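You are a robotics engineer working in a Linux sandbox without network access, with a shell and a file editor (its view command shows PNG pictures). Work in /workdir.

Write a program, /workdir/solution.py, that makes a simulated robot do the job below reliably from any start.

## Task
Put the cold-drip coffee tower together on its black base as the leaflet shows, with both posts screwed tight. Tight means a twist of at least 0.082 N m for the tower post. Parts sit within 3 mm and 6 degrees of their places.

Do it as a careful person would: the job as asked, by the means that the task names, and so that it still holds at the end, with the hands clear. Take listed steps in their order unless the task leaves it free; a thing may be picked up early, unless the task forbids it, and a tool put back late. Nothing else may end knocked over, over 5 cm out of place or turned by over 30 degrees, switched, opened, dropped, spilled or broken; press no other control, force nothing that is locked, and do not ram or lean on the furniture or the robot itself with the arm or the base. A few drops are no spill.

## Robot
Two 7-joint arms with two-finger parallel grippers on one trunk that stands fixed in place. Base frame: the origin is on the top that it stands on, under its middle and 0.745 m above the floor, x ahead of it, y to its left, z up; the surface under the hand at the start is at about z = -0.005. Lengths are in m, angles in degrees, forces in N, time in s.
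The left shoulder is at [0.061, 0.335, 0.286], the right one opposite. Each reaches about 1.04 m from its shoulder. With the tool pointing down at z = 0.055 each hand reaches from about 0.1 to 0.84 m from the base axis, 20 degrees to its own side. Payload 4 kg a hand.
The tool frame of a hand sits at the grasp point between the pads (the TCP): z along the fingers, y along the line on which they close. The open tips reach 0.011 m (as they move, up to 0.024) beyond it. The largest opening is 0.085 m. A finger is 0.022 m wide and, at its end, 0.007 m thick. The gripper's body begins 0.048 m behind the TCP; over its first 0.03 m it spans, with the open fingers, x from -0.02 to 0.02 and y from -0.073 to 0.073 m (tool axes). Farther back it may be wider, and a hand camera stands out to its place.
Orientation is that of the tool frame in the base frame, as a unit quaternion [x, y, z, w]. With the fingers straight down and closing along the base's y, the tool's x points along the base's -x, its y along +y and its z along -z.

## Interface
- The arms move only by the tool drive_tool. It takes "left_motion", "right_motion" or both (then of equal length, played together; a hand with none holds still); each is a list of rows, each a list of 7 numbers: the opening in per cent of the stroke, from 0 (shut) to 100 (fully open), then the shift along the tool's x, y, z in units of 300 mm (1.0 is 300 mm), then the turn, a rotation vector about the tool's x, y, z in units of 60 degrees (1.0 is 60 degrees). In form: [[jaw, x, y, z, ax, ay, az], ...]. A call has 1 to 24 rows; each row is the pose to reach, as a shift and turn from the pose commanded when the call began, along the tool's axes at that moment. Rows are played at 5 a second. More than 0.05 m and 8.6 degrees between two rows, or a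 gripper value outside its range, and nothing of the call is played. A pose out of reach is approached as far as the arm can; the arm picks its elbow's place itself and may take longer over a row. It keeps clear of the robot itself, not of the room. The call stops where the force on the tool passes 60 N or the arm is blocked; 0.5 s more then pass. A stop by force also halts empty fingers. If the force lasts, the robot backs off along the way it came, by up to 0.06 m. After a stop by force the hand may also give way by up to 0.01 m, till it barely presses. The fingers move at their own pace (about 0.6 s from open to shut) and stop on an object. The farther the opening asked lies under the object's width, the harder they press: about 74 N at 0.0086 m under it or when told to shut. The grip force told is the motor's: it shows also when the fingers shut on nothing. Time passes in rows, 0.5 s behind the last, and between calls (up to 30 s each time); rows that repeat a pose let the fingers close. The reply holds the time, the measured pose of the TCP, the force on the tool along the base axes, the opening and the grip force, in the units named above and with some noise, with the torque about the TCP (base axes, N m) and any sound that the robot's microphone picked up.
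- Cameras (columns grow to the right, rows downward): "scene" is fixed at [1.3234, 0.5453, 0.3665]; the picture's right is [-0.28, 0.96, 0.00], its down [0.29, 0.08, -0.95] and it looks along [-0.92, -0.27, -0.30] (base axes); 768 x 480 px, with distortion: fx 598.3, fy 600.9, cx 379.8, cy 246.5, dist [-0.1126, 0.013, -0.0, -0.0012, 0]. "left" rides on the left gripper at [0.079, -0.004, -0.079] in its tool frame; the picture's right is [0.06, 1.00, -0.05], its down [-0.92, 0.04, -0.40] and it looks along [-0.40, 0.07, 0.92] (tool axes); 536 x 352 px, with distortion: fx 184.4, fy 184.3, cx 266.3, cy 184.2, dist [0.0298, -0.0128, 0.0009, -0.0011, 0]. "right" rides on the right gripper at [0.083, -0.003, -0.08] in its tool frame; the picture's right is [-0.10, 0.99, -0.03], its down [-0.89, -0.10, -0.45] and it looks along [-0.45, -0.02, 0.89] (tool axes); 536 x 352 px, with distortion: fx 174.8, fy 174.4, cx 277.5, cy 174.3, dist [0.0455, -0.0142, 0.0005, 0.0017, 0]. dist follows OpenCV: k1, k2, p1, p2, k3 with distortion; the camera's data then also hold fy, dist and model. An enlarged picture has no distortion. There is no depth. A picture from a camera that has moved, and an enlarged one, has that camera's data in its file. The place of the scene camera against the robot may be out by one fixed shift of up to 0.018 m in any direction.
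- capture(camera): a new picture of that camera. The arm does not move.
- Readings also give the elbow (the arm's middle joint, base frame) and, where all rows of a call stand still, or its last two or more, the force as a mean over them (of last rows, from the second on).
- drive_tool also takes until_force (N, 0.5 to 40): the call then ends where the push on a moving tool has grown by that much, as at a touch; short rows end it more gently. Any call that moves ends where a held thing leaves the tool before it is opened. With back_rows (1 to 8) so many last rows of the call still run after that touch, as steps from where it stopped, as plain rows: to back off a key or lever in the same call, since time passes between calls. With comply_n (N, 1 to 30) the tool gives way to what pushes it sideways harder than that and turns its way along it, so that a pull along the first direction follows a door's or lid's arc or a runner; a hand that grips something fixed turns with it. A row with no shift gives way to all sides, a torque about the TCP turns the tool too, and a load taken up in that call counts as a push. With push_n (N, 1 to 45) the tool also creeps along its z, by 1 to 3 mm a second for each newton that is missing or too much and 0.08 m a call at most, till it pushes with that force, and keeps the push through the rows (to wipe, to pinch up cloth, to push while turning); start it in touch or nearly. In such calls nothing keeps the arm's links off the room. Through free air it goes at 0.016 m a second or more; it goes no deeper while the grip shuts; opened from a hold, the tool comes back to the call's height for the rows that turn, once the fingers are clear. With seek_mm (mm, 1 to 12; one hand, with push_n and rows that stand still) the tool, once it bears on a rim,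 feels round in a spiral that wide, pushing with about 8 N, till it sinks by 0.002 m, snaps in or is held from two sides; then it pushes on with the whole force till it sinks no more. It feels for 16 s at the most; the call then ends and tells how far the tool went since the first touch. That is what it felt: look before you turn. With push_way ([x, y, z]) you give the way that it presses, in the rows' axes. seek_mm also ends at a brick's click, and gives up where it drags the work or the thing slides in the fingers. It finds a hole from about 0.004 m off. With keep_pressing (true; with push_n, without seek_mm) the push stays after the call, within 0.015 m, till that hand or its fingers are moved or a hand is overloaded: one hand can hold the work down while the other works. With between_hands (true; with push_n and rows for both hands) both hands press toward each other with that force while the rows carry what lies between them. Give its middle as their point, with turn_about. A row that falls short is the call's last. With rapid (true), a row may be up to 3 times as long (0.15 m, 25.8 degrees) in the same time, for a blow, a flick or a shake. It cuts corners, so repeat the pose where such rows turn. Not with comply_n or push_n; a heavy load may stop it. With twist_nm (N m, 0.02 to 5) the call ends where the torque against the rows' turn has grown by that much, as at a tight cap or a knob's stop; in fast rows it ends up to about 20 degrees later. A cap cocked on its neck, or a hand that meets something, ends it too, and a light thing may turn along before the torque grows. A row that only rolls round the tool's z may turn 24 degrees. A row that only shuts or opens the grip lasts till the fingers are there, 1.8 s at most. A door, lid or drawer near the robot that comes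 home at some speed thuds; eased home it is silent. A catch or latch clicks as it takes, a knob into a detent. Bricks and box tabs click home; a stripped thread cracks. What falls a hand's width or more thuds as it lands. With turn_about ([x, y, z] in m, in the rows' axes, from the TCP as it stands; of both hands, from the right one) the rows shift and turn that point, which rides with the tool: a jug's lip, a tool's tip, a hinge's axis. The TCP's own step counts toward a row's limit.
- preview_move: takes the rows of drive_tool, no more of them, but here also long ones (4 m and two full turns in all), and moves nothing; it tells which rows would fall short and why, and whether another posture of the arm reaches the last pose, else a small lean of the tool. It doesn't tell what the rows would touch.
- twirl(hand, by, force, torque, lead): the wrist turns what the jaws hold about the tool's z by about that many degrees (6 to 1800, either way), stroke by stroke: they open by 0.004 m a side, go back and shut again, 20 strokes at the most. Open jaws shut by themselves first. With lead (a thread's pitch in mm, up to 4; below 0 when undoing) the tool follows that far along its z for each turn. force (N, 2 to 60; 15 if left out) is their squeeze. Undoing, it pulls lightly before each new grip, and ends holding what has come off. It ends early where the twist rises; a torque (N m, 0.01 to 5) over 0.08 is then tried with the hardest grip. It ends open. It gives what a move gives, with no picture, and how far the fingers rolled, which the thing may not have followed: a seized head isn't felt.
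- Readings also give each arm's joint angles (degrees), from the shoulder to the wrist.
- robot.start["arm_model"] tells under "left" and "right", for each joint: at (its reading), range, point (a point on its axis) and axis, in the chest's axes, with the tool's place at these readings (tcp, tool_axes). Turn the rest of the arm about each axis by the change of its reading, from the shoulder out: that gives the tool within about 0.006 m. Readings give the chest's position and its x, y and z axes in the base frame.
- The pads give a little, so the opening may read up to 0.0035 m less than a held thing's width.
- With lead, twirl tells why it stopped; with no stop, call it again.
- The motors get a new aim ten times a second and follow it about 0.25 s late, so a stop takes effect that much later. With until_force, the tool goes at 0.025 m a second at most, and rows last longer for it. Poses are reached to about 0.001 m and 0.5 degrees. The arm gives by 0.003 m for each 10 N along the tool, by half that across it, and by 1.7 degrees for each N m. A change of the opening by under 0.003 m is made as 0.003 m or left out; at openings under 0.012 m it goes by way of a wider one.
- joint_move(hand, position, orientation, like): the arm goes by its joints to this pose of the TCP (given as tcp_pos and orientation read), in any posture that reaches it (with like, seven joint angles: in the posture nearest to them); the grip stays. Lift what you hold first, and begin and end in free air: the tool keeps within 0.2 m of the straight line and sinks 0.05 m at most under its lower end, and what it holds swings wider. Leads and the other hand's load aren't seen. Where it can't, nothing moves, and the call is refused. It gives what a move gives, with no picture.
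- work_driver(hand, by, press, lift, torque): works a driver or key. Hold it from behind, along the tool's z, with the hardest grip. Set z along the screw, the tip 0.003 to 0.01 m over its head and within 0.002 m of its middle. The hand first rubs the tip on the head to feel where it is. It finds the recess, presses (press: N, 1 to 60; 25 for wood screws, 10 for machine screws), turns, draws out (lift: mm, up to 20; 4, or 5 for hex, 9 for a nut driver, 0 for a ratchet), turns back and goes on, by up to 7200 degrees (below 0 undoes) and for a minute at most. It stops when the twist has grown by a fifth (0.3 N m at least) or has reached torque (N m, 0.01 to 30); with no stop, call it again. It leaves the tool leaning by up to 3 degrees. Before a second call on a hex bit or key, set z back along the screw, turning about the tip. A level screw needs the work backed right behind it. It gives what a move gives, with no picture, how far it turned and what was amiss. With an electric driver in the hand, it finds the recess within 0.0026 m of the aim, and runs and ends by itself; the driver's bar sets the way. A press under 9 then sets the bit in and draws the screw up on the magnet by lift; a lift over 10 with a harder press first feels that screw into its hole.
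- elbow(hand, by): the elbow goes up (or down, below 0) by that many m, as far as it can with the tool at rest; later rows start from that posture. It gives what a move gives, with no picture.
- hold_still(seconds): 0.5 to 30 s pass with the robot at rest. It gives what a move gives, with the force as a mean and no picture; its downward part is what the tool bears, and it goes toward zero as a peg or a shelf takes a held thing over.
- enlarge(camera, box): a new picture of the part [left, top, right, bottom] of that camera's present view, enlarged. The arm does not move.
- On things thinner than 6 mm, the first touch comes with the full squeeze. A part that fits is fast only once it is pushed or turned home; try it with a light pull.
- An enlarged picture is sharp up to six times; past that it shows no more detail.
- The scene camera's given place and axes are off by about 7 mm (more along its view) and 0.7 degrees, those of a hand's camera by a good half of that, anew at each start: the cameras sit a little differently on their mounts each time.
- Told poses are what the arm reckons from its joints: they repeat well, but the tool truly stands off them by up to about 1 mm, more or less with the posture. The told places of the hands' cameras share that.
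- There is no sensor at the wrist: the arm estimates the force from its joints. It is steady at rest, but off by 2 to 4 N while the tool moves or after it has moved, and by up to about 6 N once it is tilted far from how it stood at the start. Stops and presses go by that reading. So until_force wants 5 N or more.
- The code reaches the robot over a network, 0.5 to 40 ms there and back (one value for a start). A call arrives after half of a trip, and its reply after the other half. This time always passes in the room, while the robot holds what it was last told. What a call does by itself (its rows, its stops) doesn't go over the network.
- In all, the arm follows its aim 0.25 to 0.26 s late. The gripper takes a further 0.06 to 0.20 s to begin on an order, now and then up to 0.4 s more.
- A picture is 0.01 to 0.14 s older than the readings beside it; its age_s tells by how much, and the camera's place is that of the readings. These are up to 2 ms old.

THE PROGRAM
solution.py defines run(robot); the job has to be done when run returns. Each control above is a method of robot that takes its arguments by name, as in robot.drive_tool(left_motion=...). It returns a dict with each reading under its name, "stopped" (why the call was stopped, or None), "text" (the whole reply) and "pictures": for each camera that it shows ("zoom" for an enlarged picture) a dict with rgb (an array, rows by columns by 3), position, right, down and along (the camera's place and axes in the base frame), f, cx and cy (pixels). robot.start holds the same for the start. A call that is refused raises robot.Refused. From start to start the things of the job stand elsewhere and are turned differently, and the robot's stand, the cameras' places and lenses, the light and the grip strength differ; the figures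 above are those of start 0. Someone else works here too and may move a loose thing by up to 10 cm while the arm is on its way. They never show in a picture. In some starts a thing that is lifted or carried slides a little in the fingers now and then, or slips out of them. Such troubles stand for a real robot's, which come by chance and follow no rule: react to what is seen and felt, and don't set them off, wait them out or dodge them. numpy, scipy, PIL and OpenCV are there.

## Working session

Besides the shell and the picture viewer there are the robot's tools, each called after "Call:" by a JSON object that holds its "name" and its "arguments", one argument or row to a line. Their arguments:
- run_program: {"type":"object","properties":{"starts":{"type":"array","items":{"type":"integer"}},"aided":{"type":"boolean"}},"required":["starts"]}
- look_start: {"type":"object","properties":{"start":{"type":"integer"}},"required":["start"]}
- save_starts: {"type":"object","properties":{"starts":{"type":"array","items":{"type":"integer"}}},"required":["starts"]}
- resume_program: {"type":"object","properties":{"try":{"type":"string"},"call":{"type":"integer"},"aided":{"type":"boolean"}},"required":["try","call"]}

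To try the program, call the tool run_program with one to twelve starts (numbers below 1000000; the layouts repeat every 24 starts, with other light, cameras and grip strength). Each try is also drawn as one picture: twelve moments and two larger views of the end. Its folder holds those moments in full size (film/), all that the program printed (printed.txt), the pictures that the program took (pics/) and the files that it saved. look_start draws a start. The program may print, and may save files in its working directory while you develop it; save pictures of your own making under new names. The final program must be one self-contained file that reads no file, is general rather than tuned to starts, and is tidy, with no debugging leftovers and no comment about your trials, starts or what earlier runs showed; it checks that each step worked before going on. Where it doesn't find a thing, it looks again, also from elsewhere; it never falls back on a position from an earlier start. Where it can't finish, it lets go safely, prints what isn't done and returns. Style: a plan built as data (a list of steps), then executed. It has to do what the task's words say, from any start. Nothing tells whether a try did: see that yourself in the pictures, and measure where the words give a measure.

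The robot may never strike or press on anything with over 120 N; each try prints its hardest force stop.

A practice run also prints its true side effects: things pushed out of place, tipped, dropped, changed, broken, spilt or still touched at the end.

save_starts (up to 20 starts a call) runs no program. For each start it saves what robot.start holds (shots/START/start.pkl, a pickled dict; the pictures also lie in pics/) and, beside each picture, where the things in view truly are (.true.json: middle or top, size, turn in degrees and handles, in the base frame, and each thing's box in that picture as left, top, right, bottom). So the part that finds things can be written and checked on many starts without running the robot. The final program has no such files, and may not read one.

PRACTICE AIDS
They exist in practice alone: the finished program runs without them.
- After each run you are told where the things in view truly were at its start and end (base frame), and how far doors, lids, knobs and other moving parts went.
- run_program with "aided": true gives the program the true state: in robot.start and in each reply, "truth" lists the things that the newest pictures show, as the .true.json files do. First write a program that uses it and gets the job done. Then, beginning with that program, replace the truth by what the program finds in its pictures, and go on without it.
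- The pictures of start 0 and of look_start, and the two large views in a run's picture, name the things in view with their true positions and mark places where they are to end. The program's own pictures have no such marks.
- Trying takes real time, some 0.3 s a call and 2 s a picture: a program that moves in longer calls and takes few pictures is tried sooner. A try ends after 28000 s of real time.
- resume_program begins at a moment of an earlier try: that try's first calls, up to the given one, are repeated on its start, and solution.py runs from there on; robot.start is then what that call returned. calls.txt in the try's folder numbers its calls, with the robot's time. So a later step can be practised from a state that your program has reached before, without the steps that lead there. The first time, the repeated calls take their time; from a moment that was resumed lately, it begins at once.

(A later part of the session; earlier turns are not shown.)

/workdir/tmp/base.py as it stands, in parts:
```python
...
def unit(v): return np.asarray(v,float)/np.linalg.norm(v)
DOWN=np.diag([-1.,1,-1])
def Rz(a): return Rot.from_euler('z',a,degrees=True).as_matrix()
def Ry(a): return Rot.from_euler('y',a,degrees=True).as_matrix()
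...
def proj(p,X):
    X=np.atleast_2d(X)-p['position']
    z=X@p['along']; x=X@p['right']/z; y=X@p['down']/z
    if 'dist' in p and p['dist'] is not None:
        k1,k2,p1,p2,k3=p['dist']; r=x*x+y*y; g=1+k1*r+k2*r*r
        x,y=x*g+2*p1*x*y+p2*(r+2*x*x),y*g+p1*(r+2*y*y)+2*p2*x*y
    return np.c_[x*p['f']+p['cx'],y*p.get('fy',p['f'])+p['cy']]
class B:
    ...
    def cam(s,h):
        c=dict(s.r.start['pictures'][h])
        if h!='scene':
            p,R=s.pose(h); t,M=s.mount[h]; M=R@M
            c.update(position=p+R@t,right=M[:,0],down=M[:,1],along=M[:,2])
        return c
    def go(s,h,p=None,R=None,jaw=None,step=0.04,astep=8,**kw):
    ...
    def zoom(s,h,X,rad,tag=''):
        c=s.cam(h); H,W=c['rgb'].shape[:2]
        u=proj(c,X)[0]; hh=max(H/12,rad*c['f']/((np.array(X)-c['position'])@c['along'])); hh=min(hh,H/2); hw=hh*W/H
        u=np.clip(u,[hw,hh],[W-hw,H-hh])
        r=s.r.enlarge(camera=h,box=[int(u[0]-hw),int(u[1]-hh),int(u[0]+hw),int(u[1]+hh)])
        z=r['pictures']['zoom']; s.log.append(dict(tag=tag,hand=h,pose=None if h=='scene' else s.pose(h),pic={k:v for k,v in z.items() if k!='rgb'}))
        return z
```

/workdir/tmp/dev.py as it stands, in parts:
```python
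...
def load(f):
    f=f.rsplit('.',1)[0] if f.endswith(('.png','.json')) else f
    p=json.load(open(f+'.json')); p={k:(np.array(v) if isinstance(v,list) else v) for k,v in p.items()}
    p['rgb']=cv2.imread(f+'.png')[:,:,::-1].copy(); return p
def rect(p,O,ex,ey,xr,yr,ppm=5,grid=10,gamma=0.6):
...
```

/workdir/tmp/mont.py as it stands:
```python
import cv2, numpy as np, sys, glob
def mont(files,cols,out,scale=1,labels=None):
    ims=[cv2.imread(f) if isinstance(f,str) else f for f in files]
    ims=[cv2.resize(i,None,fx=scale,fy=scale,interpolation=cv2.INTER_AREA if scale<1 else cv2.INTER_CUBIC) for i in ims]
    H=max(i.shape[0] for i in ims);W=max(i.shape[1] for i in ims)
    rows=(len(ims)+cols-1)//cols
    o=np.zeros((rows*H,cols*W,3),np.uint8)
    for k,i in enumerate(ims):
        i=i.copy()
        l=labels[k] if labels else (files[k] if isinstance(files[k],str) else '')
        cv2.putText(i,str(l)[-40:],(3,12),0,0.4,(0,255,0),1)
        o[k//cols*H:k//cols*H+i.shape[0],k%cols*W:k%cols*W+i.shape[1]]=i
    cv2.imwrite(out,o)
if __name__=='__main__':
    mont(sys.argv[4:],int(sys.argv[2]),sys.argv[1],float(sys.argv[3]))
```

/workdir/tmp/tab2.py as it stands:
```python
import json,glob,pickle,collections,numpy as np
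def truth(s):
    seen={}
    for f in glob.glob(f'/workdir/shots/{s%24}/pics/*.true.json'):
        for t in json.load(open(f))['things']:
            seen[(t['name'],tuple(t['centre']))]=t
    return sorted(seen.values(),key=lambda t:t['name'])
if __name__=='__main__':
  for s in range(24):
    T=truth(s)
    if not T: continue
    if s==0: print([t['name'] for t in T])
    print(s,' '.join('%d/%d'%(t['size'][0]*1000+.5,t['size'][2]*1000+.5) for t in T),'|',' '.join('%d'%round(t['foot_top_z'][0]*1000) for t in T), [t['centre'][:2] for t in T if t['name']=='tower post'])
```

View /workdir/tmp/a.png

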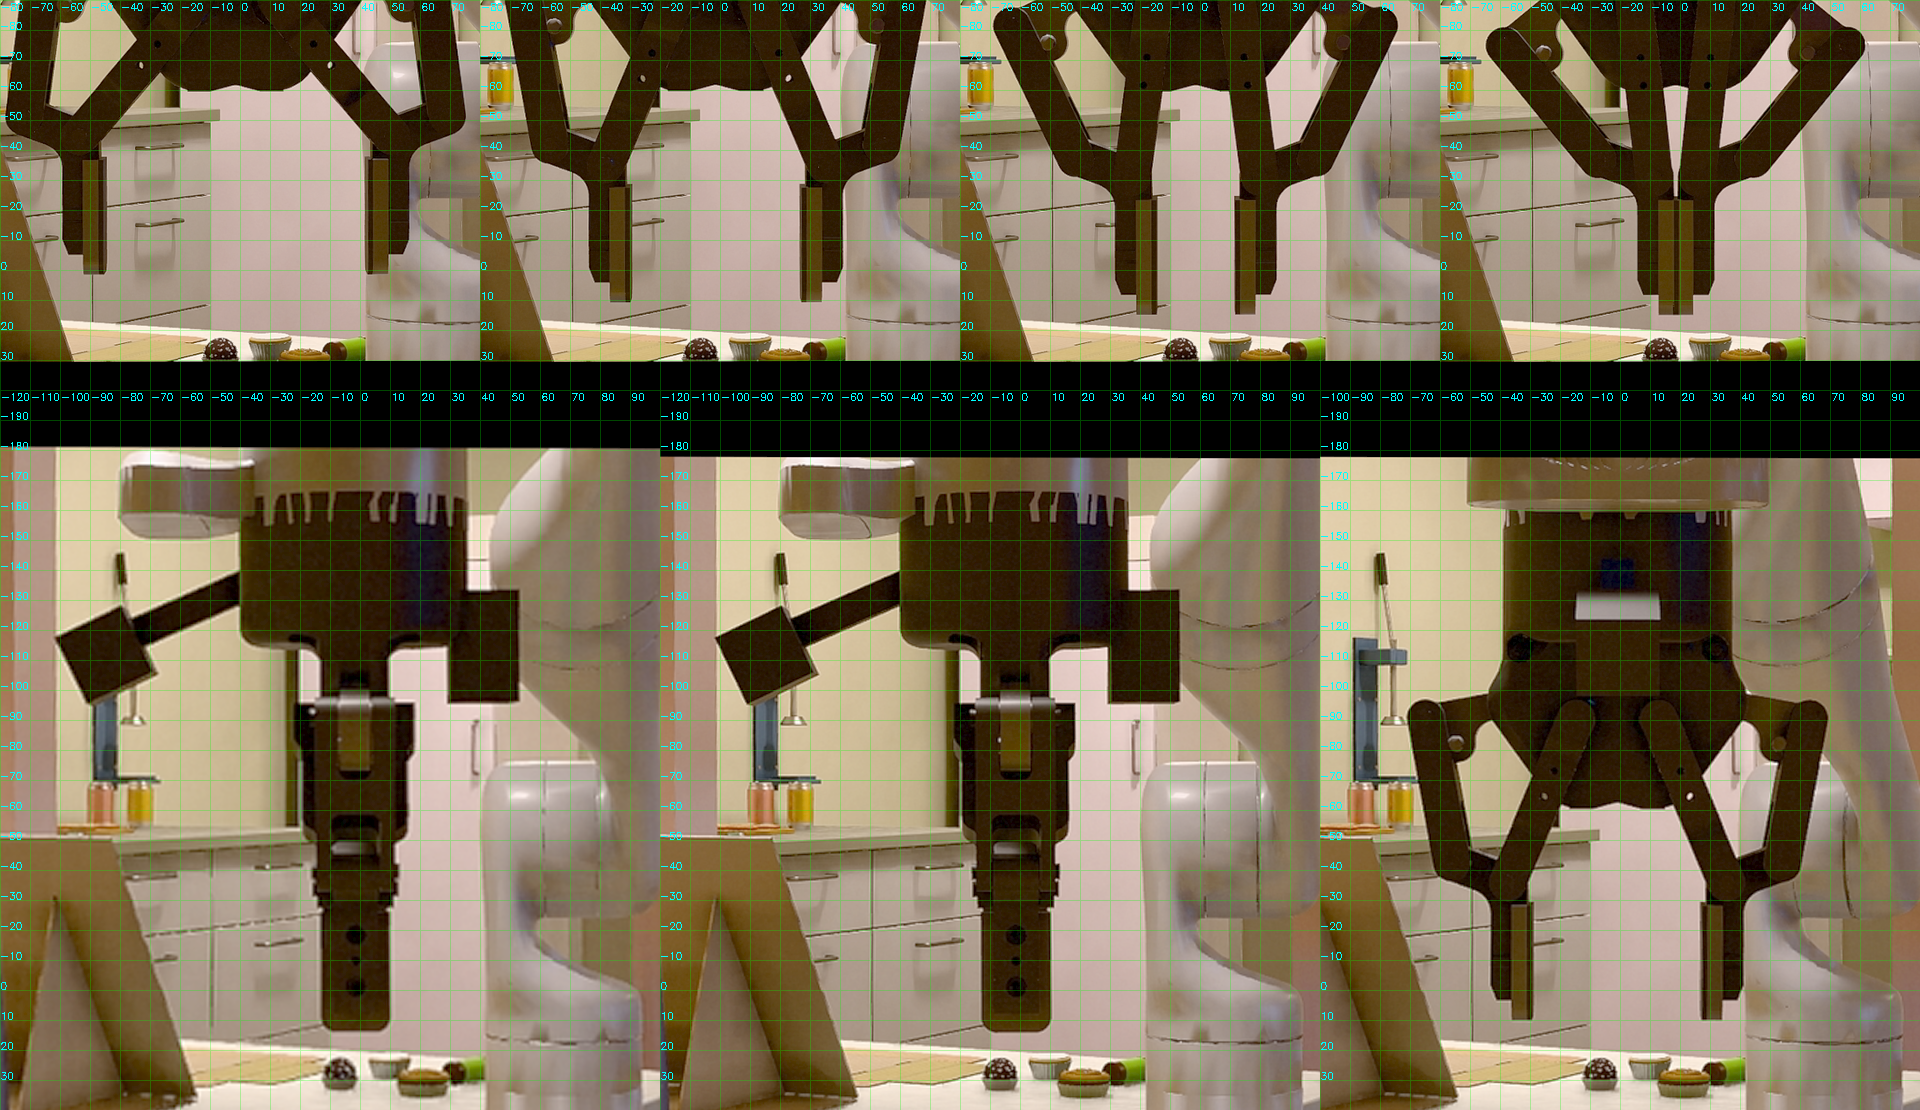

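```bash
cd /workdir; cat tmp/base.py > solution.py; cat >> solution.py <<'E'
def run(robot):
    b=B(robot)
    T=robot.start['truth']
    for t in T:
        b.zoom('scene',t['centre'],max(t['size'])*0.55,t['name'])
        if t['name']=='tower post':
            for dz in (-0.09,0,0.09): b.zoom('scene',np.array(t['centre'])+[0,0,dz],0.03,t['name'])
    b.go('right',[0.3,-0.4,0.42])
    b.go('left',b.cmd['left'][0]*[1,1,0]+[0,0,0.34])
    for t in sorted(T,key=lambda t:t['centre'][0]):
        c=np.array(t['centre'])
        b.go('left',[np.clip(c[0]-0.0,0.36,0.55),max(c[1]+0.0,-0.08),0.33])
        b.zoom('left',c,max(t['size'])*0.55,t['name'])
    pickle.dump(b.log,open('log.pkl','wb'))
E
cat > tmp/t.py <<'E'
from dev import *
ims=[];lab=[]
for s in range(24):
    if s==4: continue
    p=load(f'/workdir/shots/{s}/pics/000_scene'); T=truth(s)
    z=np.median([t['foot_top_z'][0] for t in T])
    p=load(f'/workdir/shots/{s}/pics/000_'+('left' if s in(2,3,5,6,7,8,16,22,14) else 'right'))
    ims.append(rect(p,[0,0,z],[0,-1,0],[-1,0,0],(-550,500),(-950,50),0.37,100,0.8)); lab.append(s)
mont(ims[:15],5,'/workdir/tmp/a.png',labels=lab)
E
cd tmp; python3 t.py
```

```text
(no output)
```

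Call:
{"name": "run_program", "arguments": {
  "starts": [7,11],
  "aided": true
}}

```text
start 7: the program ran to its end; ended at 34 s after 56 calls; force stops 0; side effects: none; picture: runs/005_start7/film.png
truly, at the start (base frame, m): cork pad middle [0.375, -0.123, 0.014], turned -46.0 degrees; coffee tamper middle [0.601, 0.098, 0.035], turned -111.0 degrees; small carafe middle [0.417, -0.185, 0.041], turned 23.0 degrees; funnel top middle [0.421, 0.112, 0.017], turned -131.0 degrees; dark tower shelf middle [0.748, -0.144, 0.023], turned 115.0 degrees; pale tower shelf middle [0.667, -0.209, 0.023], turned -64.0 degrees; brewing cup middle [0.186, 0.175, 0.04], turned -53.0 degrees; filter basket middle [0.295, 0.172, 0.033], turned -17.0 degrees; water spreader middle [0.353, 0.34, 0.016], turned -41.0 degrees; post knob middle [0.809, -0.162, 0.02], turned 47.0 degrees; post knob middle [0.612, -0.085, 0.02], turned -108.0 degrees; drip valve middle [0.312, 0.264, 0.032], turned 20.0 degrees; water flask middle [0.38, 0.208, 0.049], turned 22.0 degrees; flask lid middle [0.304, 0.084, 0.022], turned 112.0 degrees; tower post middle [0.532, -0.257, 0.135], turned 2.0 degrees; tower post middle [0.578, -0.352, 0.135], turned 72.0 degrees
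truly, at the end (base frame, m): cork pad middle [0.375, -0.123, 0.014], turned -46.0 degrees; coffee tamper middle [0.601, 0.098, 0.035], turned -111.0 degrees; small carafe middle [0.417, -0.185, 0.041], turned 23.0 degrees; funnel top middle [0.421, 0.112, 0.017], turned -131.0 degrees; dark tower shelf middle [0.748, -0.144, 0.023], turned 115.0 degrees; pale tower shelf middle [0.667, -0.209, 0.023], turned -64.0 degrees; brewing cup middle [0.186, 0.175, 0.04], turned -53.0 degrees; filter basket middle [0.295, 0.172, 0.033], turned -17.0 degrees; water spreader middle [0.353, 0.34, 0.016], turned -41.0 degrees; post knob middle [0.809, -0.162, 0.02], turned 47.0 degrees; post knob middle [0.612, -0.085, 0.02], turned -108.0 degrees; drip valve middle [0.312, 0.264, 0.032], turned 20.0 degrees; water flask middle [0.38, 0.208, 0.049], turned 22.0 degrees; flask lid middle [0.304, 0.084, 0.022], turned 112.0 degrees; tower post middle [0.532, -0.257, 0.135], turned 2.0 degrees; tower post middle [0.578, -0.352, 0.135], turned 72.0 degrees

start 11: the program ran to its end; ended at 32 s after 56 calls; force stops 0; side effects: none; picture: runs/005_start11/film.png
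truly, at the start (base frame, m): cork pad middle [0.355, 0.113, 0.013], turned 84.0 degrees; coffee tamper middle [0.227, 0.02, 0.032], turned 83.0 degrees; small carafe middle [0.509, 0.087, 0.038], turned 106.0 degrees; funnel top middle [0.319, 0.313, 0.015], turned 132.0 degrees; dark tower shelf middle [0.716, -0.082, 0.021], turned -34.0 degrees; pale tower shelf middle [0.629, -0.18, 0.021], turned 118.0 degrees; brewing cup middle [0.364, 0.241, 0.037], turned 90.0 degrees; filter basket middle [0.279, 0.117, 0.03], turned -107.0 degrees; water spreader middle [0.634, 0.024, 0.015], turned 103.0 degrees; post knob middle [0.442, 0.226, 0.019], turned -31.0 degrees; post knob middle [0.675, -0.309, 0.019], turned 30.0 degrees; drip valve middle [0.206, 0.192, 0.03], turned 158.0 degrees; water flask middle [0.13, 0.084, 0.037], turned -32.0 degrees; flask lid middle [0.246, 0.315, 0.021], turned 109.0 degrees; tower post middle [0.52, -0.215, 0.126], turned -42.0 degrees; tower post middle [0.58, -0.275, 0.126], turned 143.0 degrees
truly, at the end (base frame, m): cork pad middle [0.355, 0.113, 0.013], turned 84.0 degrees; coffee tamper middle [0.227, 0.02, 0.032], turned 83.0 degrees; small carafe middle [0.509, 0.087, 0.038], turned 106.0 degrees; funnel top middle [0.319, 0.313, 0.015], turned 132.0 degrees; dark tower shelf middle [0.716, -0.082, 0.021], turned -34.0 degrees; pale tower shelf middle [0.629, -0.18, 0.021], turned 118.0 degrees; brewing cup middle [0.364, 0.241, 0.037], turned 90.0 degrees; filter basket middle [0.279, 0.117, 0.03], turned -107.0 degrees; water spreader middle [0.634, 0.024, 0.015], turned 103.0 degrees; post knob middle [0.442, 0.226, 0.019], turned -31.0 degrees; post knob middle [0.675, -0.309, 0.019], turned 30.0 degrees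; drip valve middle [0.206, 0.192, 0.03], turned 158.0 degrees; water flask middle [0.13, 0.084, 0.037], turned -32.0 degrees; flask lid middle [0.246, 0.315, 0.021], turned 109.0 degrees; tower post middle [0.52, -0.215, 0.126], turned -42.0 degrees; tower post middle [0.58, -0.275, 0.126], turned 143.0 degrees
```

View /workdir/tmp/a.png

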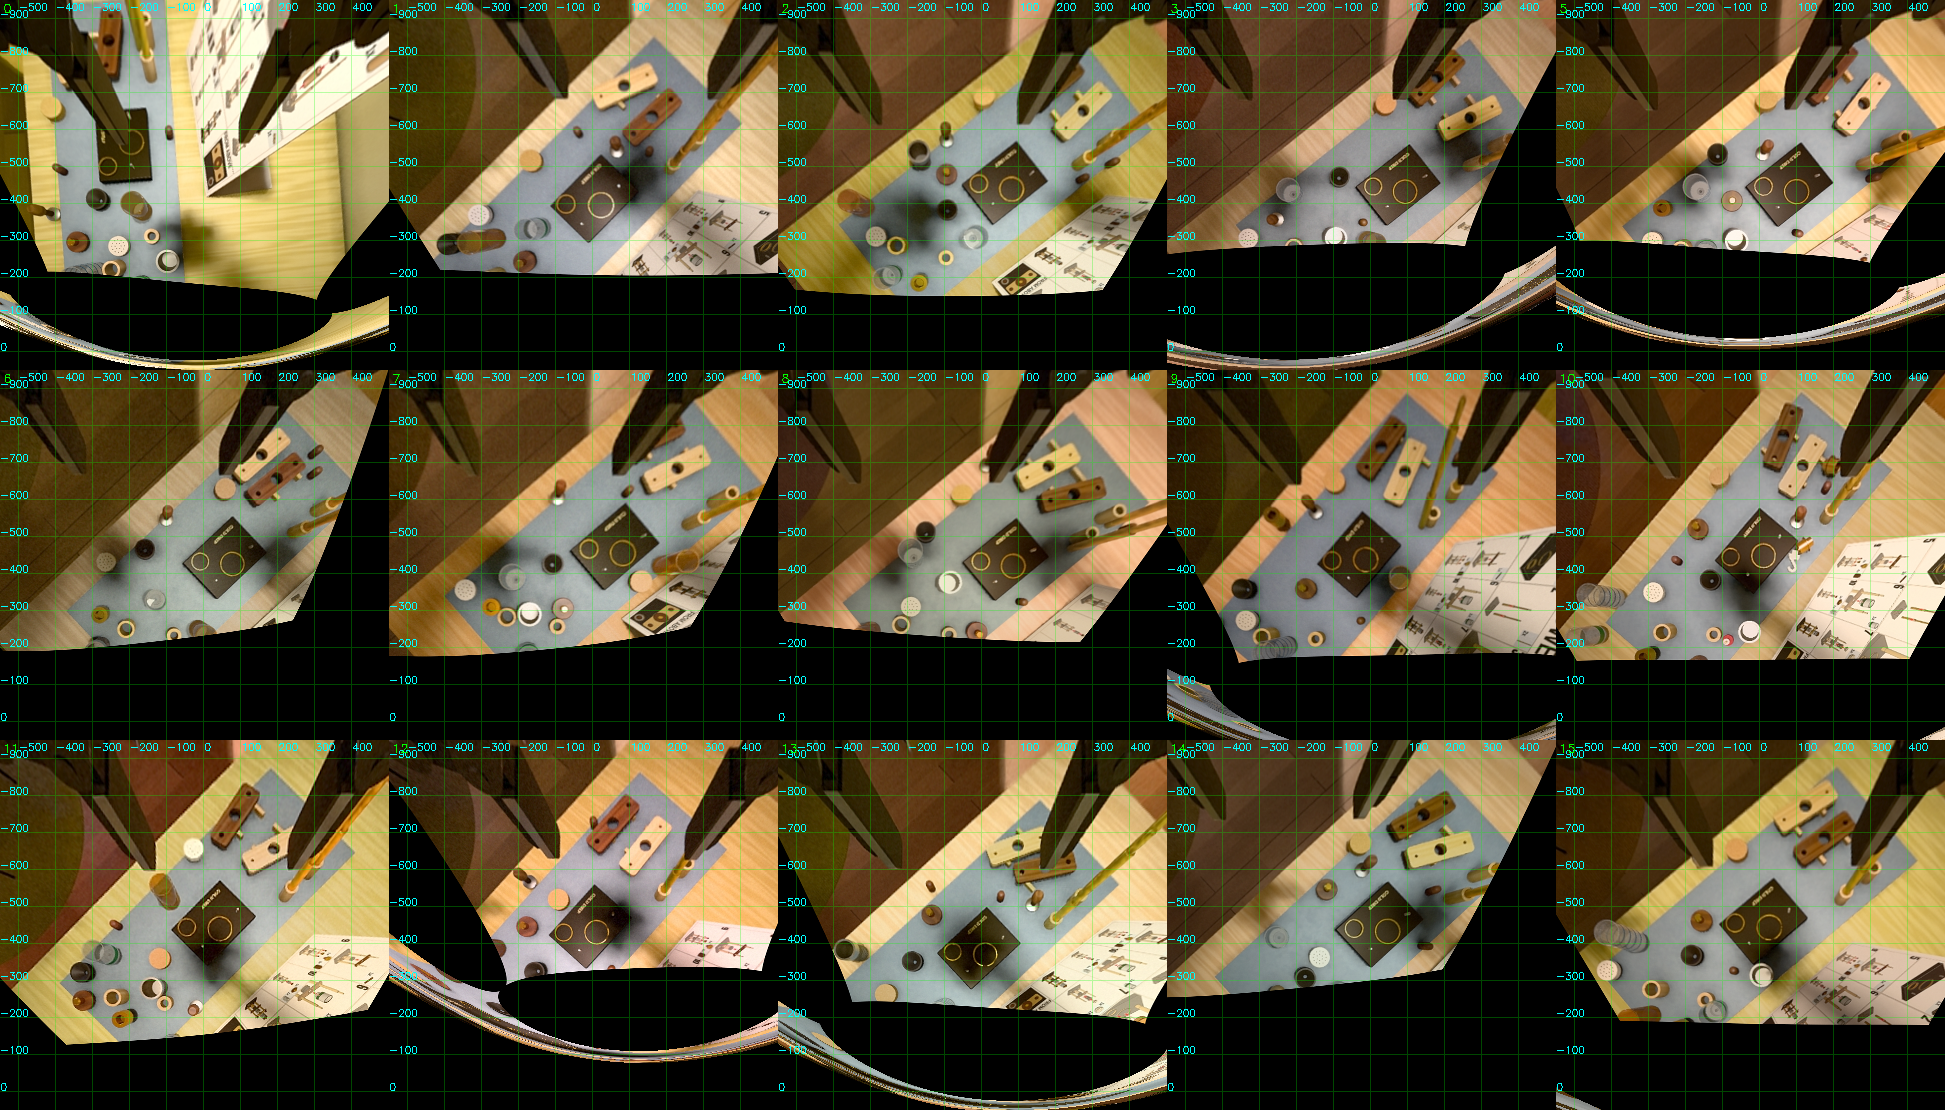

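```bash
cd /workdir; cat > tmp/t.py <<'E'
from dev import *
for run,s,sc in (('005_start7',7,256/245),('005_start11',11,239/245)):
    L=pickle.load(open(f'/workdir/runs/{run}/log.pkl','rb'))
    fs=sorted(glob.glob(f'/workdir/runs/{run}/pics/*zoom.png'))
    T=truth(s); ims=[];lab=[];im2=[];lab2=[]
    for l,f in zip(L,fs):
        p=load(f)
        if l['hand']=='scene':
            if 'shelf' in l['tag'] or l['tag']=='tower post' or l['tag'] in lab: continue
            t=min([t for t in T if t['name']==l['tag']],key=lambda t:np.linalg.norm(proj(p,t['centre'])[0]-[384,240]))
            O=np.array(t['centre']); O[2]=t['foot_top_z'][0]; d=unit((O-p['position'])*[1,1,0]); ex=np.cross(d,[0,0,1])
            h=t['size'][2]*1000/sc
            ims.append(rect(p,O,ex*sc,[0,0,-sc],(-45,45),(int(-h/2-52),int(-h/2-52)+104),5,10,0.6)); lab.append(l['tag'])
        else:
            im2.append((255*(p['rgb'][:,60:-60,::-1]/255)**0.7).astype(np.uint8)); lab2.append(l['tag'])
    print(im2[0].shape)
    mont(ims,4,f'/workdir/tmp/a{s}.png',labels=['' for l in lab]); mont(im2,6,f'/workdir/tmp/b{s}.png',labels=lab2,scale=0.8)
E
cd tmp; python3 t.py
```

```text
(351, 416, 3)
(351, 416, 3)
```

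View /workdir/tmp/a7.png

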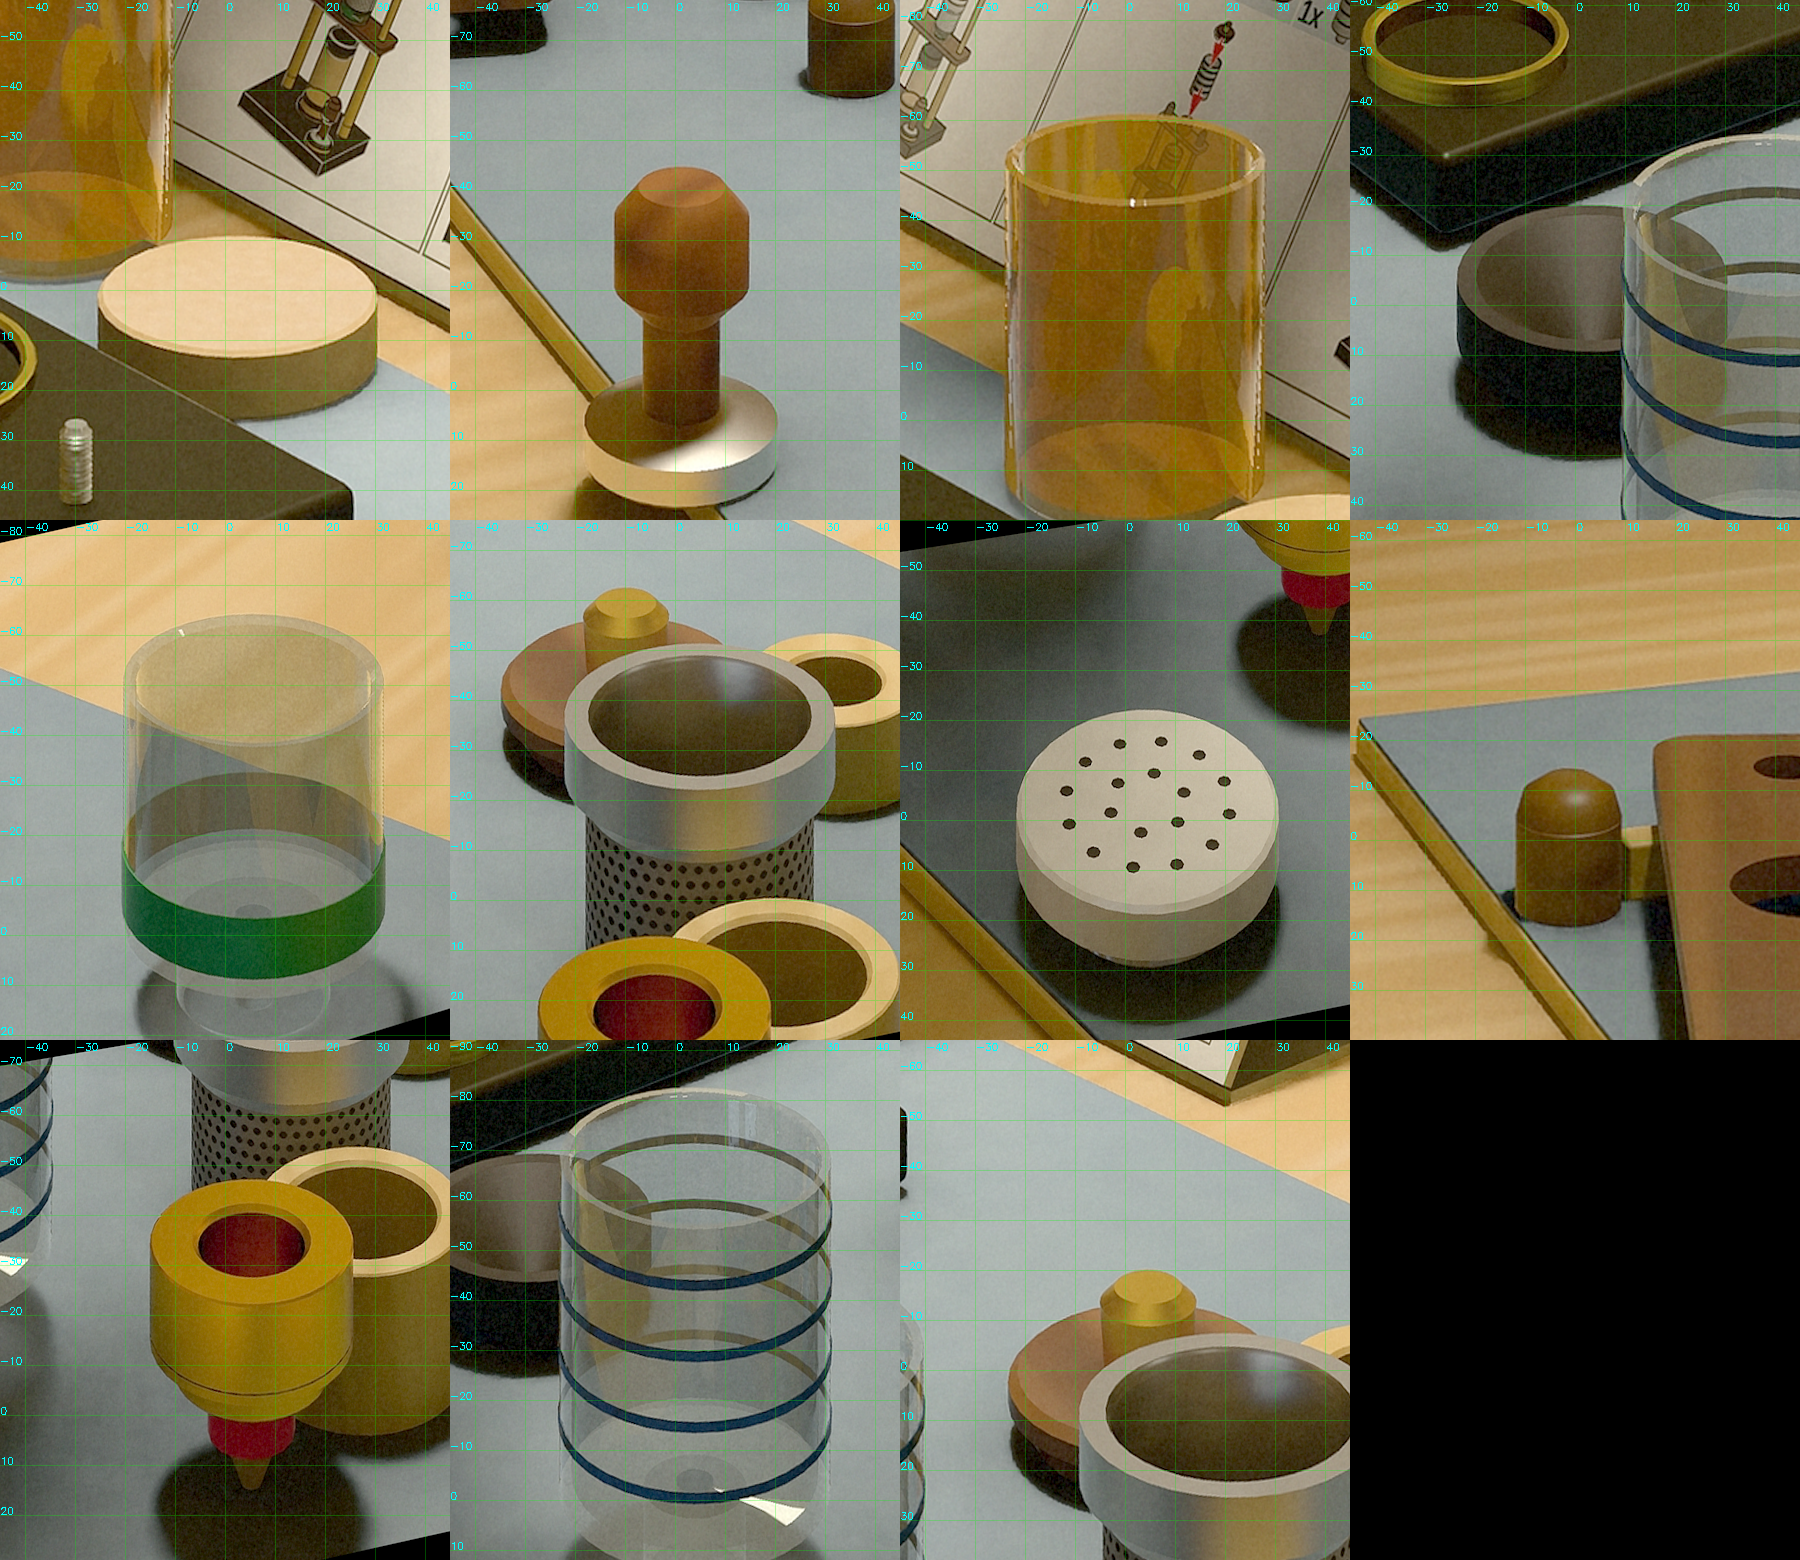

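View /workdir/tmp/b7.png

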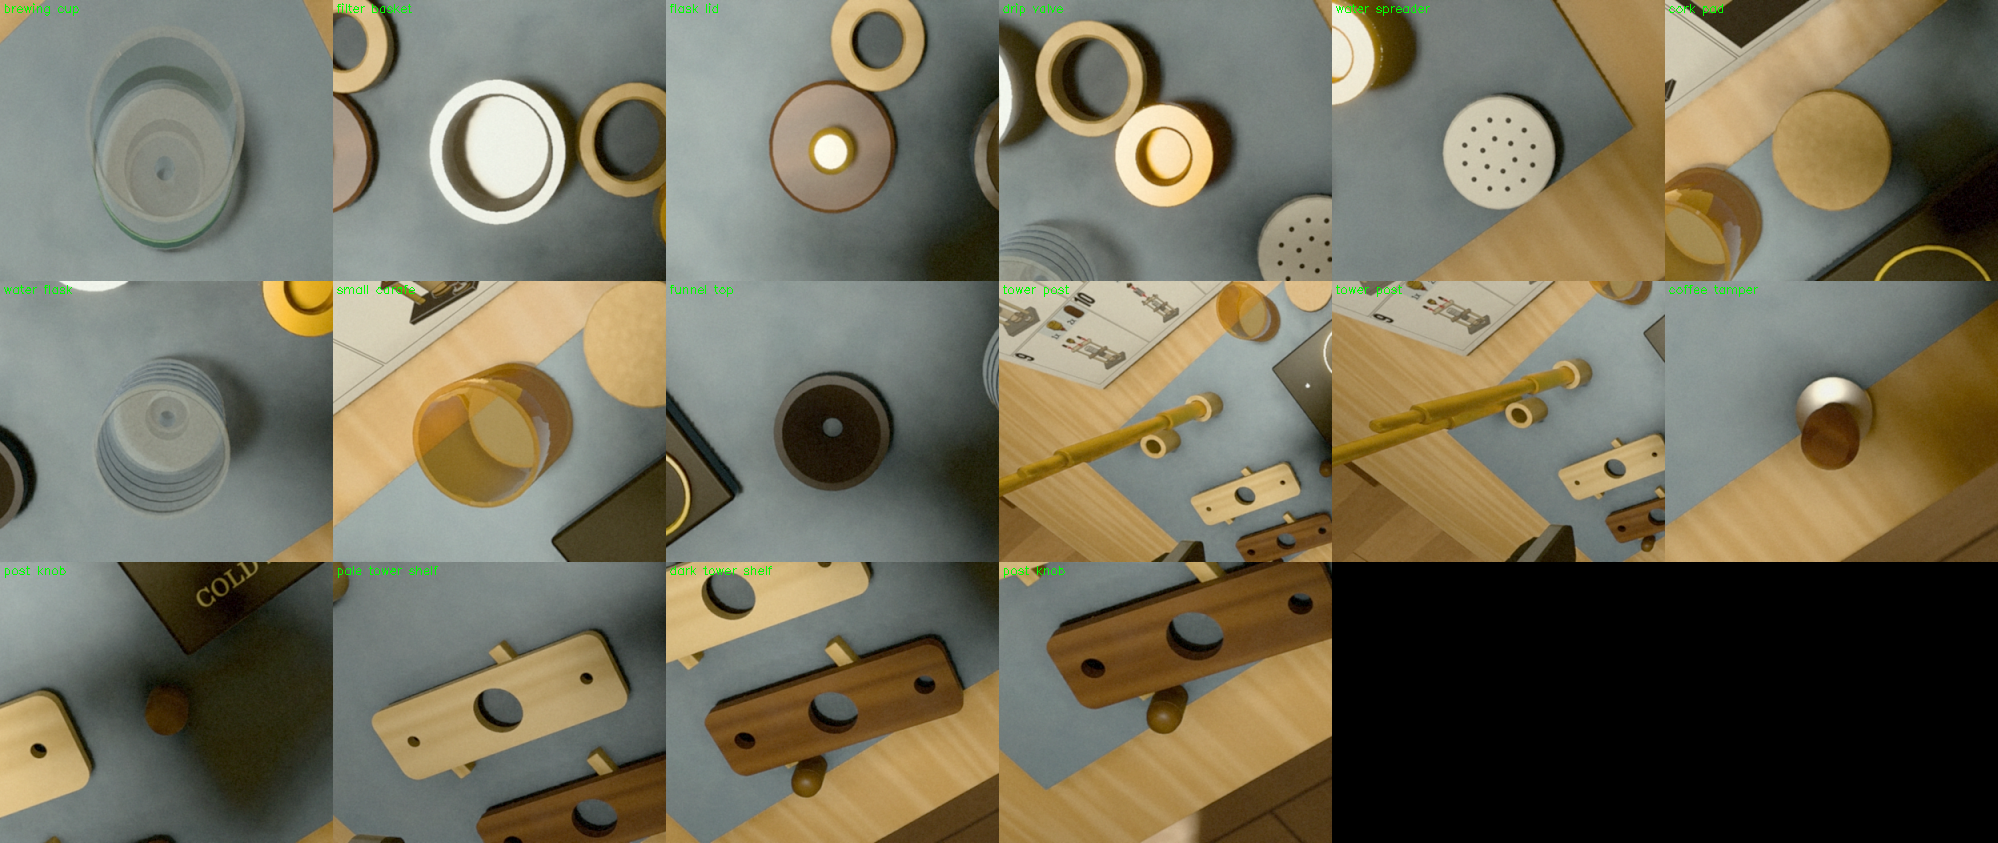

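```bash
cd /workdir; mkdir -p src; cat > tmp/kin.py <<'E'
def ik(h,p,R,flip=False):
    s=1 if h=='left' else -1
    w=p-0.3095*R[:,2]-np.array([0.06,0.33*s,0.2858]); d=np.linalg.norm(w); az=np.arctan2(w[1],w[0])
    c=(d*d-.4208**2-.3143**2)/(2*.4208*.3143)
    if abs(c)>0.985: return None
    j4=np.arccos(c); j2=np.arctan2(np.hypot(w[0],w[1]),w[2])-np.arctan2(.3143*np.sin(j4),.4208+.3143*c)
    W=(Rz(np.degrees(az))@Ry(np.degrees(j2+j4))).T@R@Rz(180)
    a5,j6,a7=Rot.from_matrix(W).as_euler('ZYZ',degrees=True)
    if (abs(a5)>90)!=flip: a5,j6,a7=a5-180*np.sign(a5),-j6,a7-180*np.sign(a7)
    q=[-s*np.degrees(az),np.degrees(j2),0,np.degrees(j4),s*a5,j6,s*a7]
    if abs(j6)>113 or abs(a7)>170 or q[3]>142: return None
    return [float(round(x,1)) for x in q]
E
cat tmp/base.py tmp/kin.py > solution.py; cat >> solution.py <<'E'
def run(robot):
    b=B(robot)
    T=robot.start['truth']
    def jm(h,p,R):
        q=ik(h,np.array(p),R)
        if q is None: print('noik',p); return False
        t=b.last['t']; q0=np.array(b.last[h+'_joint angles'])
        try: r=b.jm(h,p,R,like=q)
        except robot.Refused as e: print('refused',e); return False
        print(q,r[h+'_joint angles'],'dt %.1f dq %.0f'%(r['t']-t,abs(q0-q).max()),r['stopped']); 
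        b.last=robot.hold_still(seconds=0.5)
        return True
    jm('right',[0.3,-0.6,0.42],Rz(130)@DOWN)
    base=np.array([0.468,-0.06,0.028]); u=Rz(-48)[:,0]; v=Rz(-48)[:,1]
    b.zoom('scene',base,0.06,'base')
    for p,yaw,tilt,allp in (([0.45,0.02,0.33],-48+90,0,1),([0.5,-0.02,0.2],-48+270,20,1),([0.46,-0.06,0.12],132,0,0),([0.46,-0.06,0.12],42,0,0),([0.6,-0.14,0.2],170,0,1),([0.42,0.0,0.14],132,-35,1),([0.40,0.15,0.17],90,0,1),([0.46,-0.06,0.16],132,-45,0)):
        R=Rz(yaw)@DOWN@Ry(tilt)
        if not jm('left',p,R): continue
        c=b.cam('left')
        for t in [dict(name='base',centre=base,size=[0.17])]+(T if allp else []):
            X=np.array(t['centre']); d=unit(X-c['position']); U=proj(c,X)[0]
            if d@c['along']>0.6 and 20<U[0]<516 and 20<U[1]<330: b.zoom('left',X,max(t['size'])*0.62,t['name'])
    pickle.dump(b.log,open('log.pkl','wb'))
E
```

```text
(no output)
```

Call:
{"name": "run_program", "arguments": {
  "starts": [7],
  "aided": true
}}

```text
start 7: the program ran to its end; ended at 50 s after 60 calls; force stops 0; side effects: none; picture: runs/006_start7/film.png
truly, at the start (base frame, m): cork pad middle [0.375, -0.123, 0.014], turned -46.0 degrees; coffee tamper middle [0.601, 0.098, 0.035], turned -111.0 degrees; small carafe middle [0.417, -0.185, 0.041], turned 23.0 degrees; funnel top middle [0.421, 0.112, 0.017], turned -131.0 degrees; dark tower shelf middle [0.748, -0.144, 0.023], turned 115.0 degrees; pale tower shelf middle [0.667, -0.209, 0.023], turned -64.0 degrees; brewing cup middle [0.186, 0.175, 0.04], turned -53.0 degrees; filter basket middle [0.295, 0.172, 0.033], turned -17.0 degrees; water spreader middle [0.353, 0.34, 0.016], turned -41.0 degrees; post knob middle [0.809, -0.162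, 0.02], turned 47.0 degrees; post knob middle [0.612, -0.085, 0.02], turned -108.0 degrees; drip valve middle [0.312, 0.264, 0.032], turned 20.0 degrees; water flask middle [0.38, 0.208, 0.049], turned 22.0 degrees; flask lid middle [0.304, 0.084, 0.022], turned 112.0 degrees; tower post middle [0.532, -0.257, 0.135], turned 2.0 degrees; tower post middle [0.578, -0.352, 0.135], turned 72.0 degrees
truly, at the end (base frame, m): cork pad middle [0.375, -0.123, 0.014], turned -46.0 degrees; coffee tamper middle [0.601, 0.098, 0.035], turned -111.0 degrees; small carafe middle [0.417, -0.185, 0.041], turned 23.0 degrees; funnel top middle [0.421, 0.112, 0.017], turned -131.0 degrees; dark tower shelf middle [0.748, -0.144, 0.023], turned 115.0 degrees; pale tower shelf middle [0.667, -0.209, 0.023], turned -64.0 degrees; brewing cup middle [0.186, 0.175, 0.04], turned -53.0 degrees; filter basket middle [0.295, 0.172, 0.033], turned -17.0 degrees; water spreader middle [0.353, 0.34, 0.016], turned -41.0 degrees; post knob middle [0.809, -0.162, 0.02], turned 47.0 degrees; post knob middle [0.612, -0.085, 0.02], turned -108.0 degrees; drip valve middle [0.312, 0.264, 0.032], turned 20.0 degrees; water flask middle [0.38, 0.208, 0.049], turned 22.0 degrees; flask lid middle [0.304, 0.084, 0.022], turned 112.0 degrees; tower post middle [0.532, -0.257, 0.135], turned 2.0 degrees; tower post middle [0.578, -0.352, 0.135], turned 72.0 degrees
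[-48.4, 6.5, 0.0, 78.8, 0.0, 94.7, -1.6] [-44.5, 6.3, 5.0, 79.1, -0.8, 94.6, -0.5] dt 8.5 dq 156 None
[38.5, 26.1, 0.0, 68.4, 0.0, 85.6, 99.5] [36.7, 26.1, -2.8, 68.4, 1.3, 85.4, 98.8] dt 3.2 dq 47 None
[49.3, 39.0, 0.0, 73.8, 21.5, 69.1, -99.4] [49.9, 39.0, 1.2, 73.8, 20.8, 68.8, -98.7] dt 10.8 dq 198 None
[44.3, 43.4, 0.0, 77.6, 0.0, 59.0, 3.7] [43.5, 43.3, -1.2, 77.9, 1.0, 58.5, 3.0] dt 6.0 dq 102 None
[44.3, 43.4, 0.0, 77.6, 0.0, 59.0, 93.7] [42.9, 43.4, -2.3, 77.8, 1.8, 58.7, 92.4] dt 5.2 dq 91 None
noik [0.6, -0.14, 0.2]
[44.0, 60.7, 0.0, 47.6, 2.4, 106.7, 4.0] [44.0, 60.6, 0.2, 47.7, 2.5, 106.6, 4.4] dt 5.1 dq 88 None
[27.9, 20.0, 0.0, 110.0, 0.0, 50.1, 62.1] [25.8, 20.1, -2.3, 109.8, 0.9, 50.2, 61.2] dt 3.7 dq 62 None
noik [0.46, -0.06, 0.16]
```

```bash
cd /workdir; cat > tmp/t.py <<'E'
from dev import *
for s in range(24):
    if s!=4:
        d=pickle.load(open(f'/workdir/shots/{s}/start.pkl','rb'))
        if s%3==0: print(s,d['left_joint angles'],d['right_joint angles'])
run='006_start7'; sc=256/245
L=pickle.load(open(f'/workdir/runs/{run}/log.pkl','rb'))
fs=sorted(glob.glob(f'/workdir/runs/{run}/pics/*zoom.png'))
B=[load(f) for l,f in zip(L,fs) if l['tag']=='base']
u=Rz(-51)[:,0]*sc; v=Rz(-51)[:,1]*sc
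O=np.array([0.458,-0.068,0.028])
ims=[rect(B[1],O,u,-v,(-105,105),(-100,60),3,10,0.6),rect(B[3],O,u,-v,(-105,105),(-100,60),3,10,0.6)]
p=B[0]; d=unit((O-p['position'])*[1,1,0]); ims.append(rect(p,O,np.cross(d,[0,0,1])*sc,[0,0,-sc],(-105,105),(-60,100),3))
T=truth(7)
for n in ('dark tower shelf','pale tower shelf'):
    t=[t for t in T if t['name']==n][0]; p=[load(f) for l,f in zip(L,fs) if l['tag']==n][0]; R=Rz(t['yaw'])*sc
    ims.append(rect(p,np.array(t['centre'])+[0,0,.004],R[:,0],-R[:,1],(-105,105),(-40,40),3))
ims[3]=np.vstack(ims[3:5]); del ims[4]
run='005_start7'
L=pickle.load(open(f'/workdir/runs/{run}/log.pkl','rb'))
fs=sorted(glob.glob(f'/workdir/runs/{run}/pics/*zoom.png'))
P=[load(f) for l,f in zip(L,fs) if l['tag']=='tower post' and l['hand']=='scene']
for k,O in enumerate(([0.532,-0.257,0.007],[0.578,-0.352,0.007])):
    O=np.array(O); d=unit((O-P[0]['position'])*[1,1,0])
    ims.append(np.hstack([rect(P[4*k+1+i],O,np.cross(d,[0,0,1])*sc,[0,0,-sc],(-21,21),(z,z+96),5) for i,z in enumerate((-60,-145,-240))]))
mont(ims,3,'/workdir/tmp/a.png')
E
cd tmp; python3 t.py
```

```text
0 [9.0, 21.7, 53.3, 75.5, -17.2, 91.2, -138.1] [49.6, 28.3, -1.9, 81.6, 0.9, 70.2, 128.5]
3 [2.8, 18.7, -34.4, 79.8, 10.4, 84.7, 143.3] [-16.1, 31.5, -54.1, 80.9, 25.4, 80.4, 141.8]
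6 [-2.4, 20.4, -41.2, 85.0, 13.5, 79.6, 140.6] [6.1, 14.3, -21.7, 91.1, 5.5, 75.6, 151.4]
9 [22.8, 21.1, 55.3, 88.6, -17.5, 79.4, -146.0] [32.2, 14.8, -11.6, 84.6, 3.0, 80.8, 136.0]
12 [-32.3, 32.4, -65.9, 92.6, 30.3, 75.0, 141.6] [17.3, 25.5, -24.5, 80.7, 10.5, 76.1, 137.8]
15 [-49.1, 34.8, -83.6, 96.0, 35.0, 81.3, 140.8] [32.8, 15.0, -11.2, 83.7, 2.9, 81.7, 136.0]
18 [-30.0, 24.3, -58.2, 84.4, 20.7, 82.6, 151.6] [3.4, 24.1, -36.0, 90.7, 14.7, 70.1, 137.8]
21 [25.8, 29.4, 57.4, 84.5, -25.0, 79.7, -147.4] [39.0, 18.0, -5.5, 87.4, 1.7, 74.7, 135.3]
```

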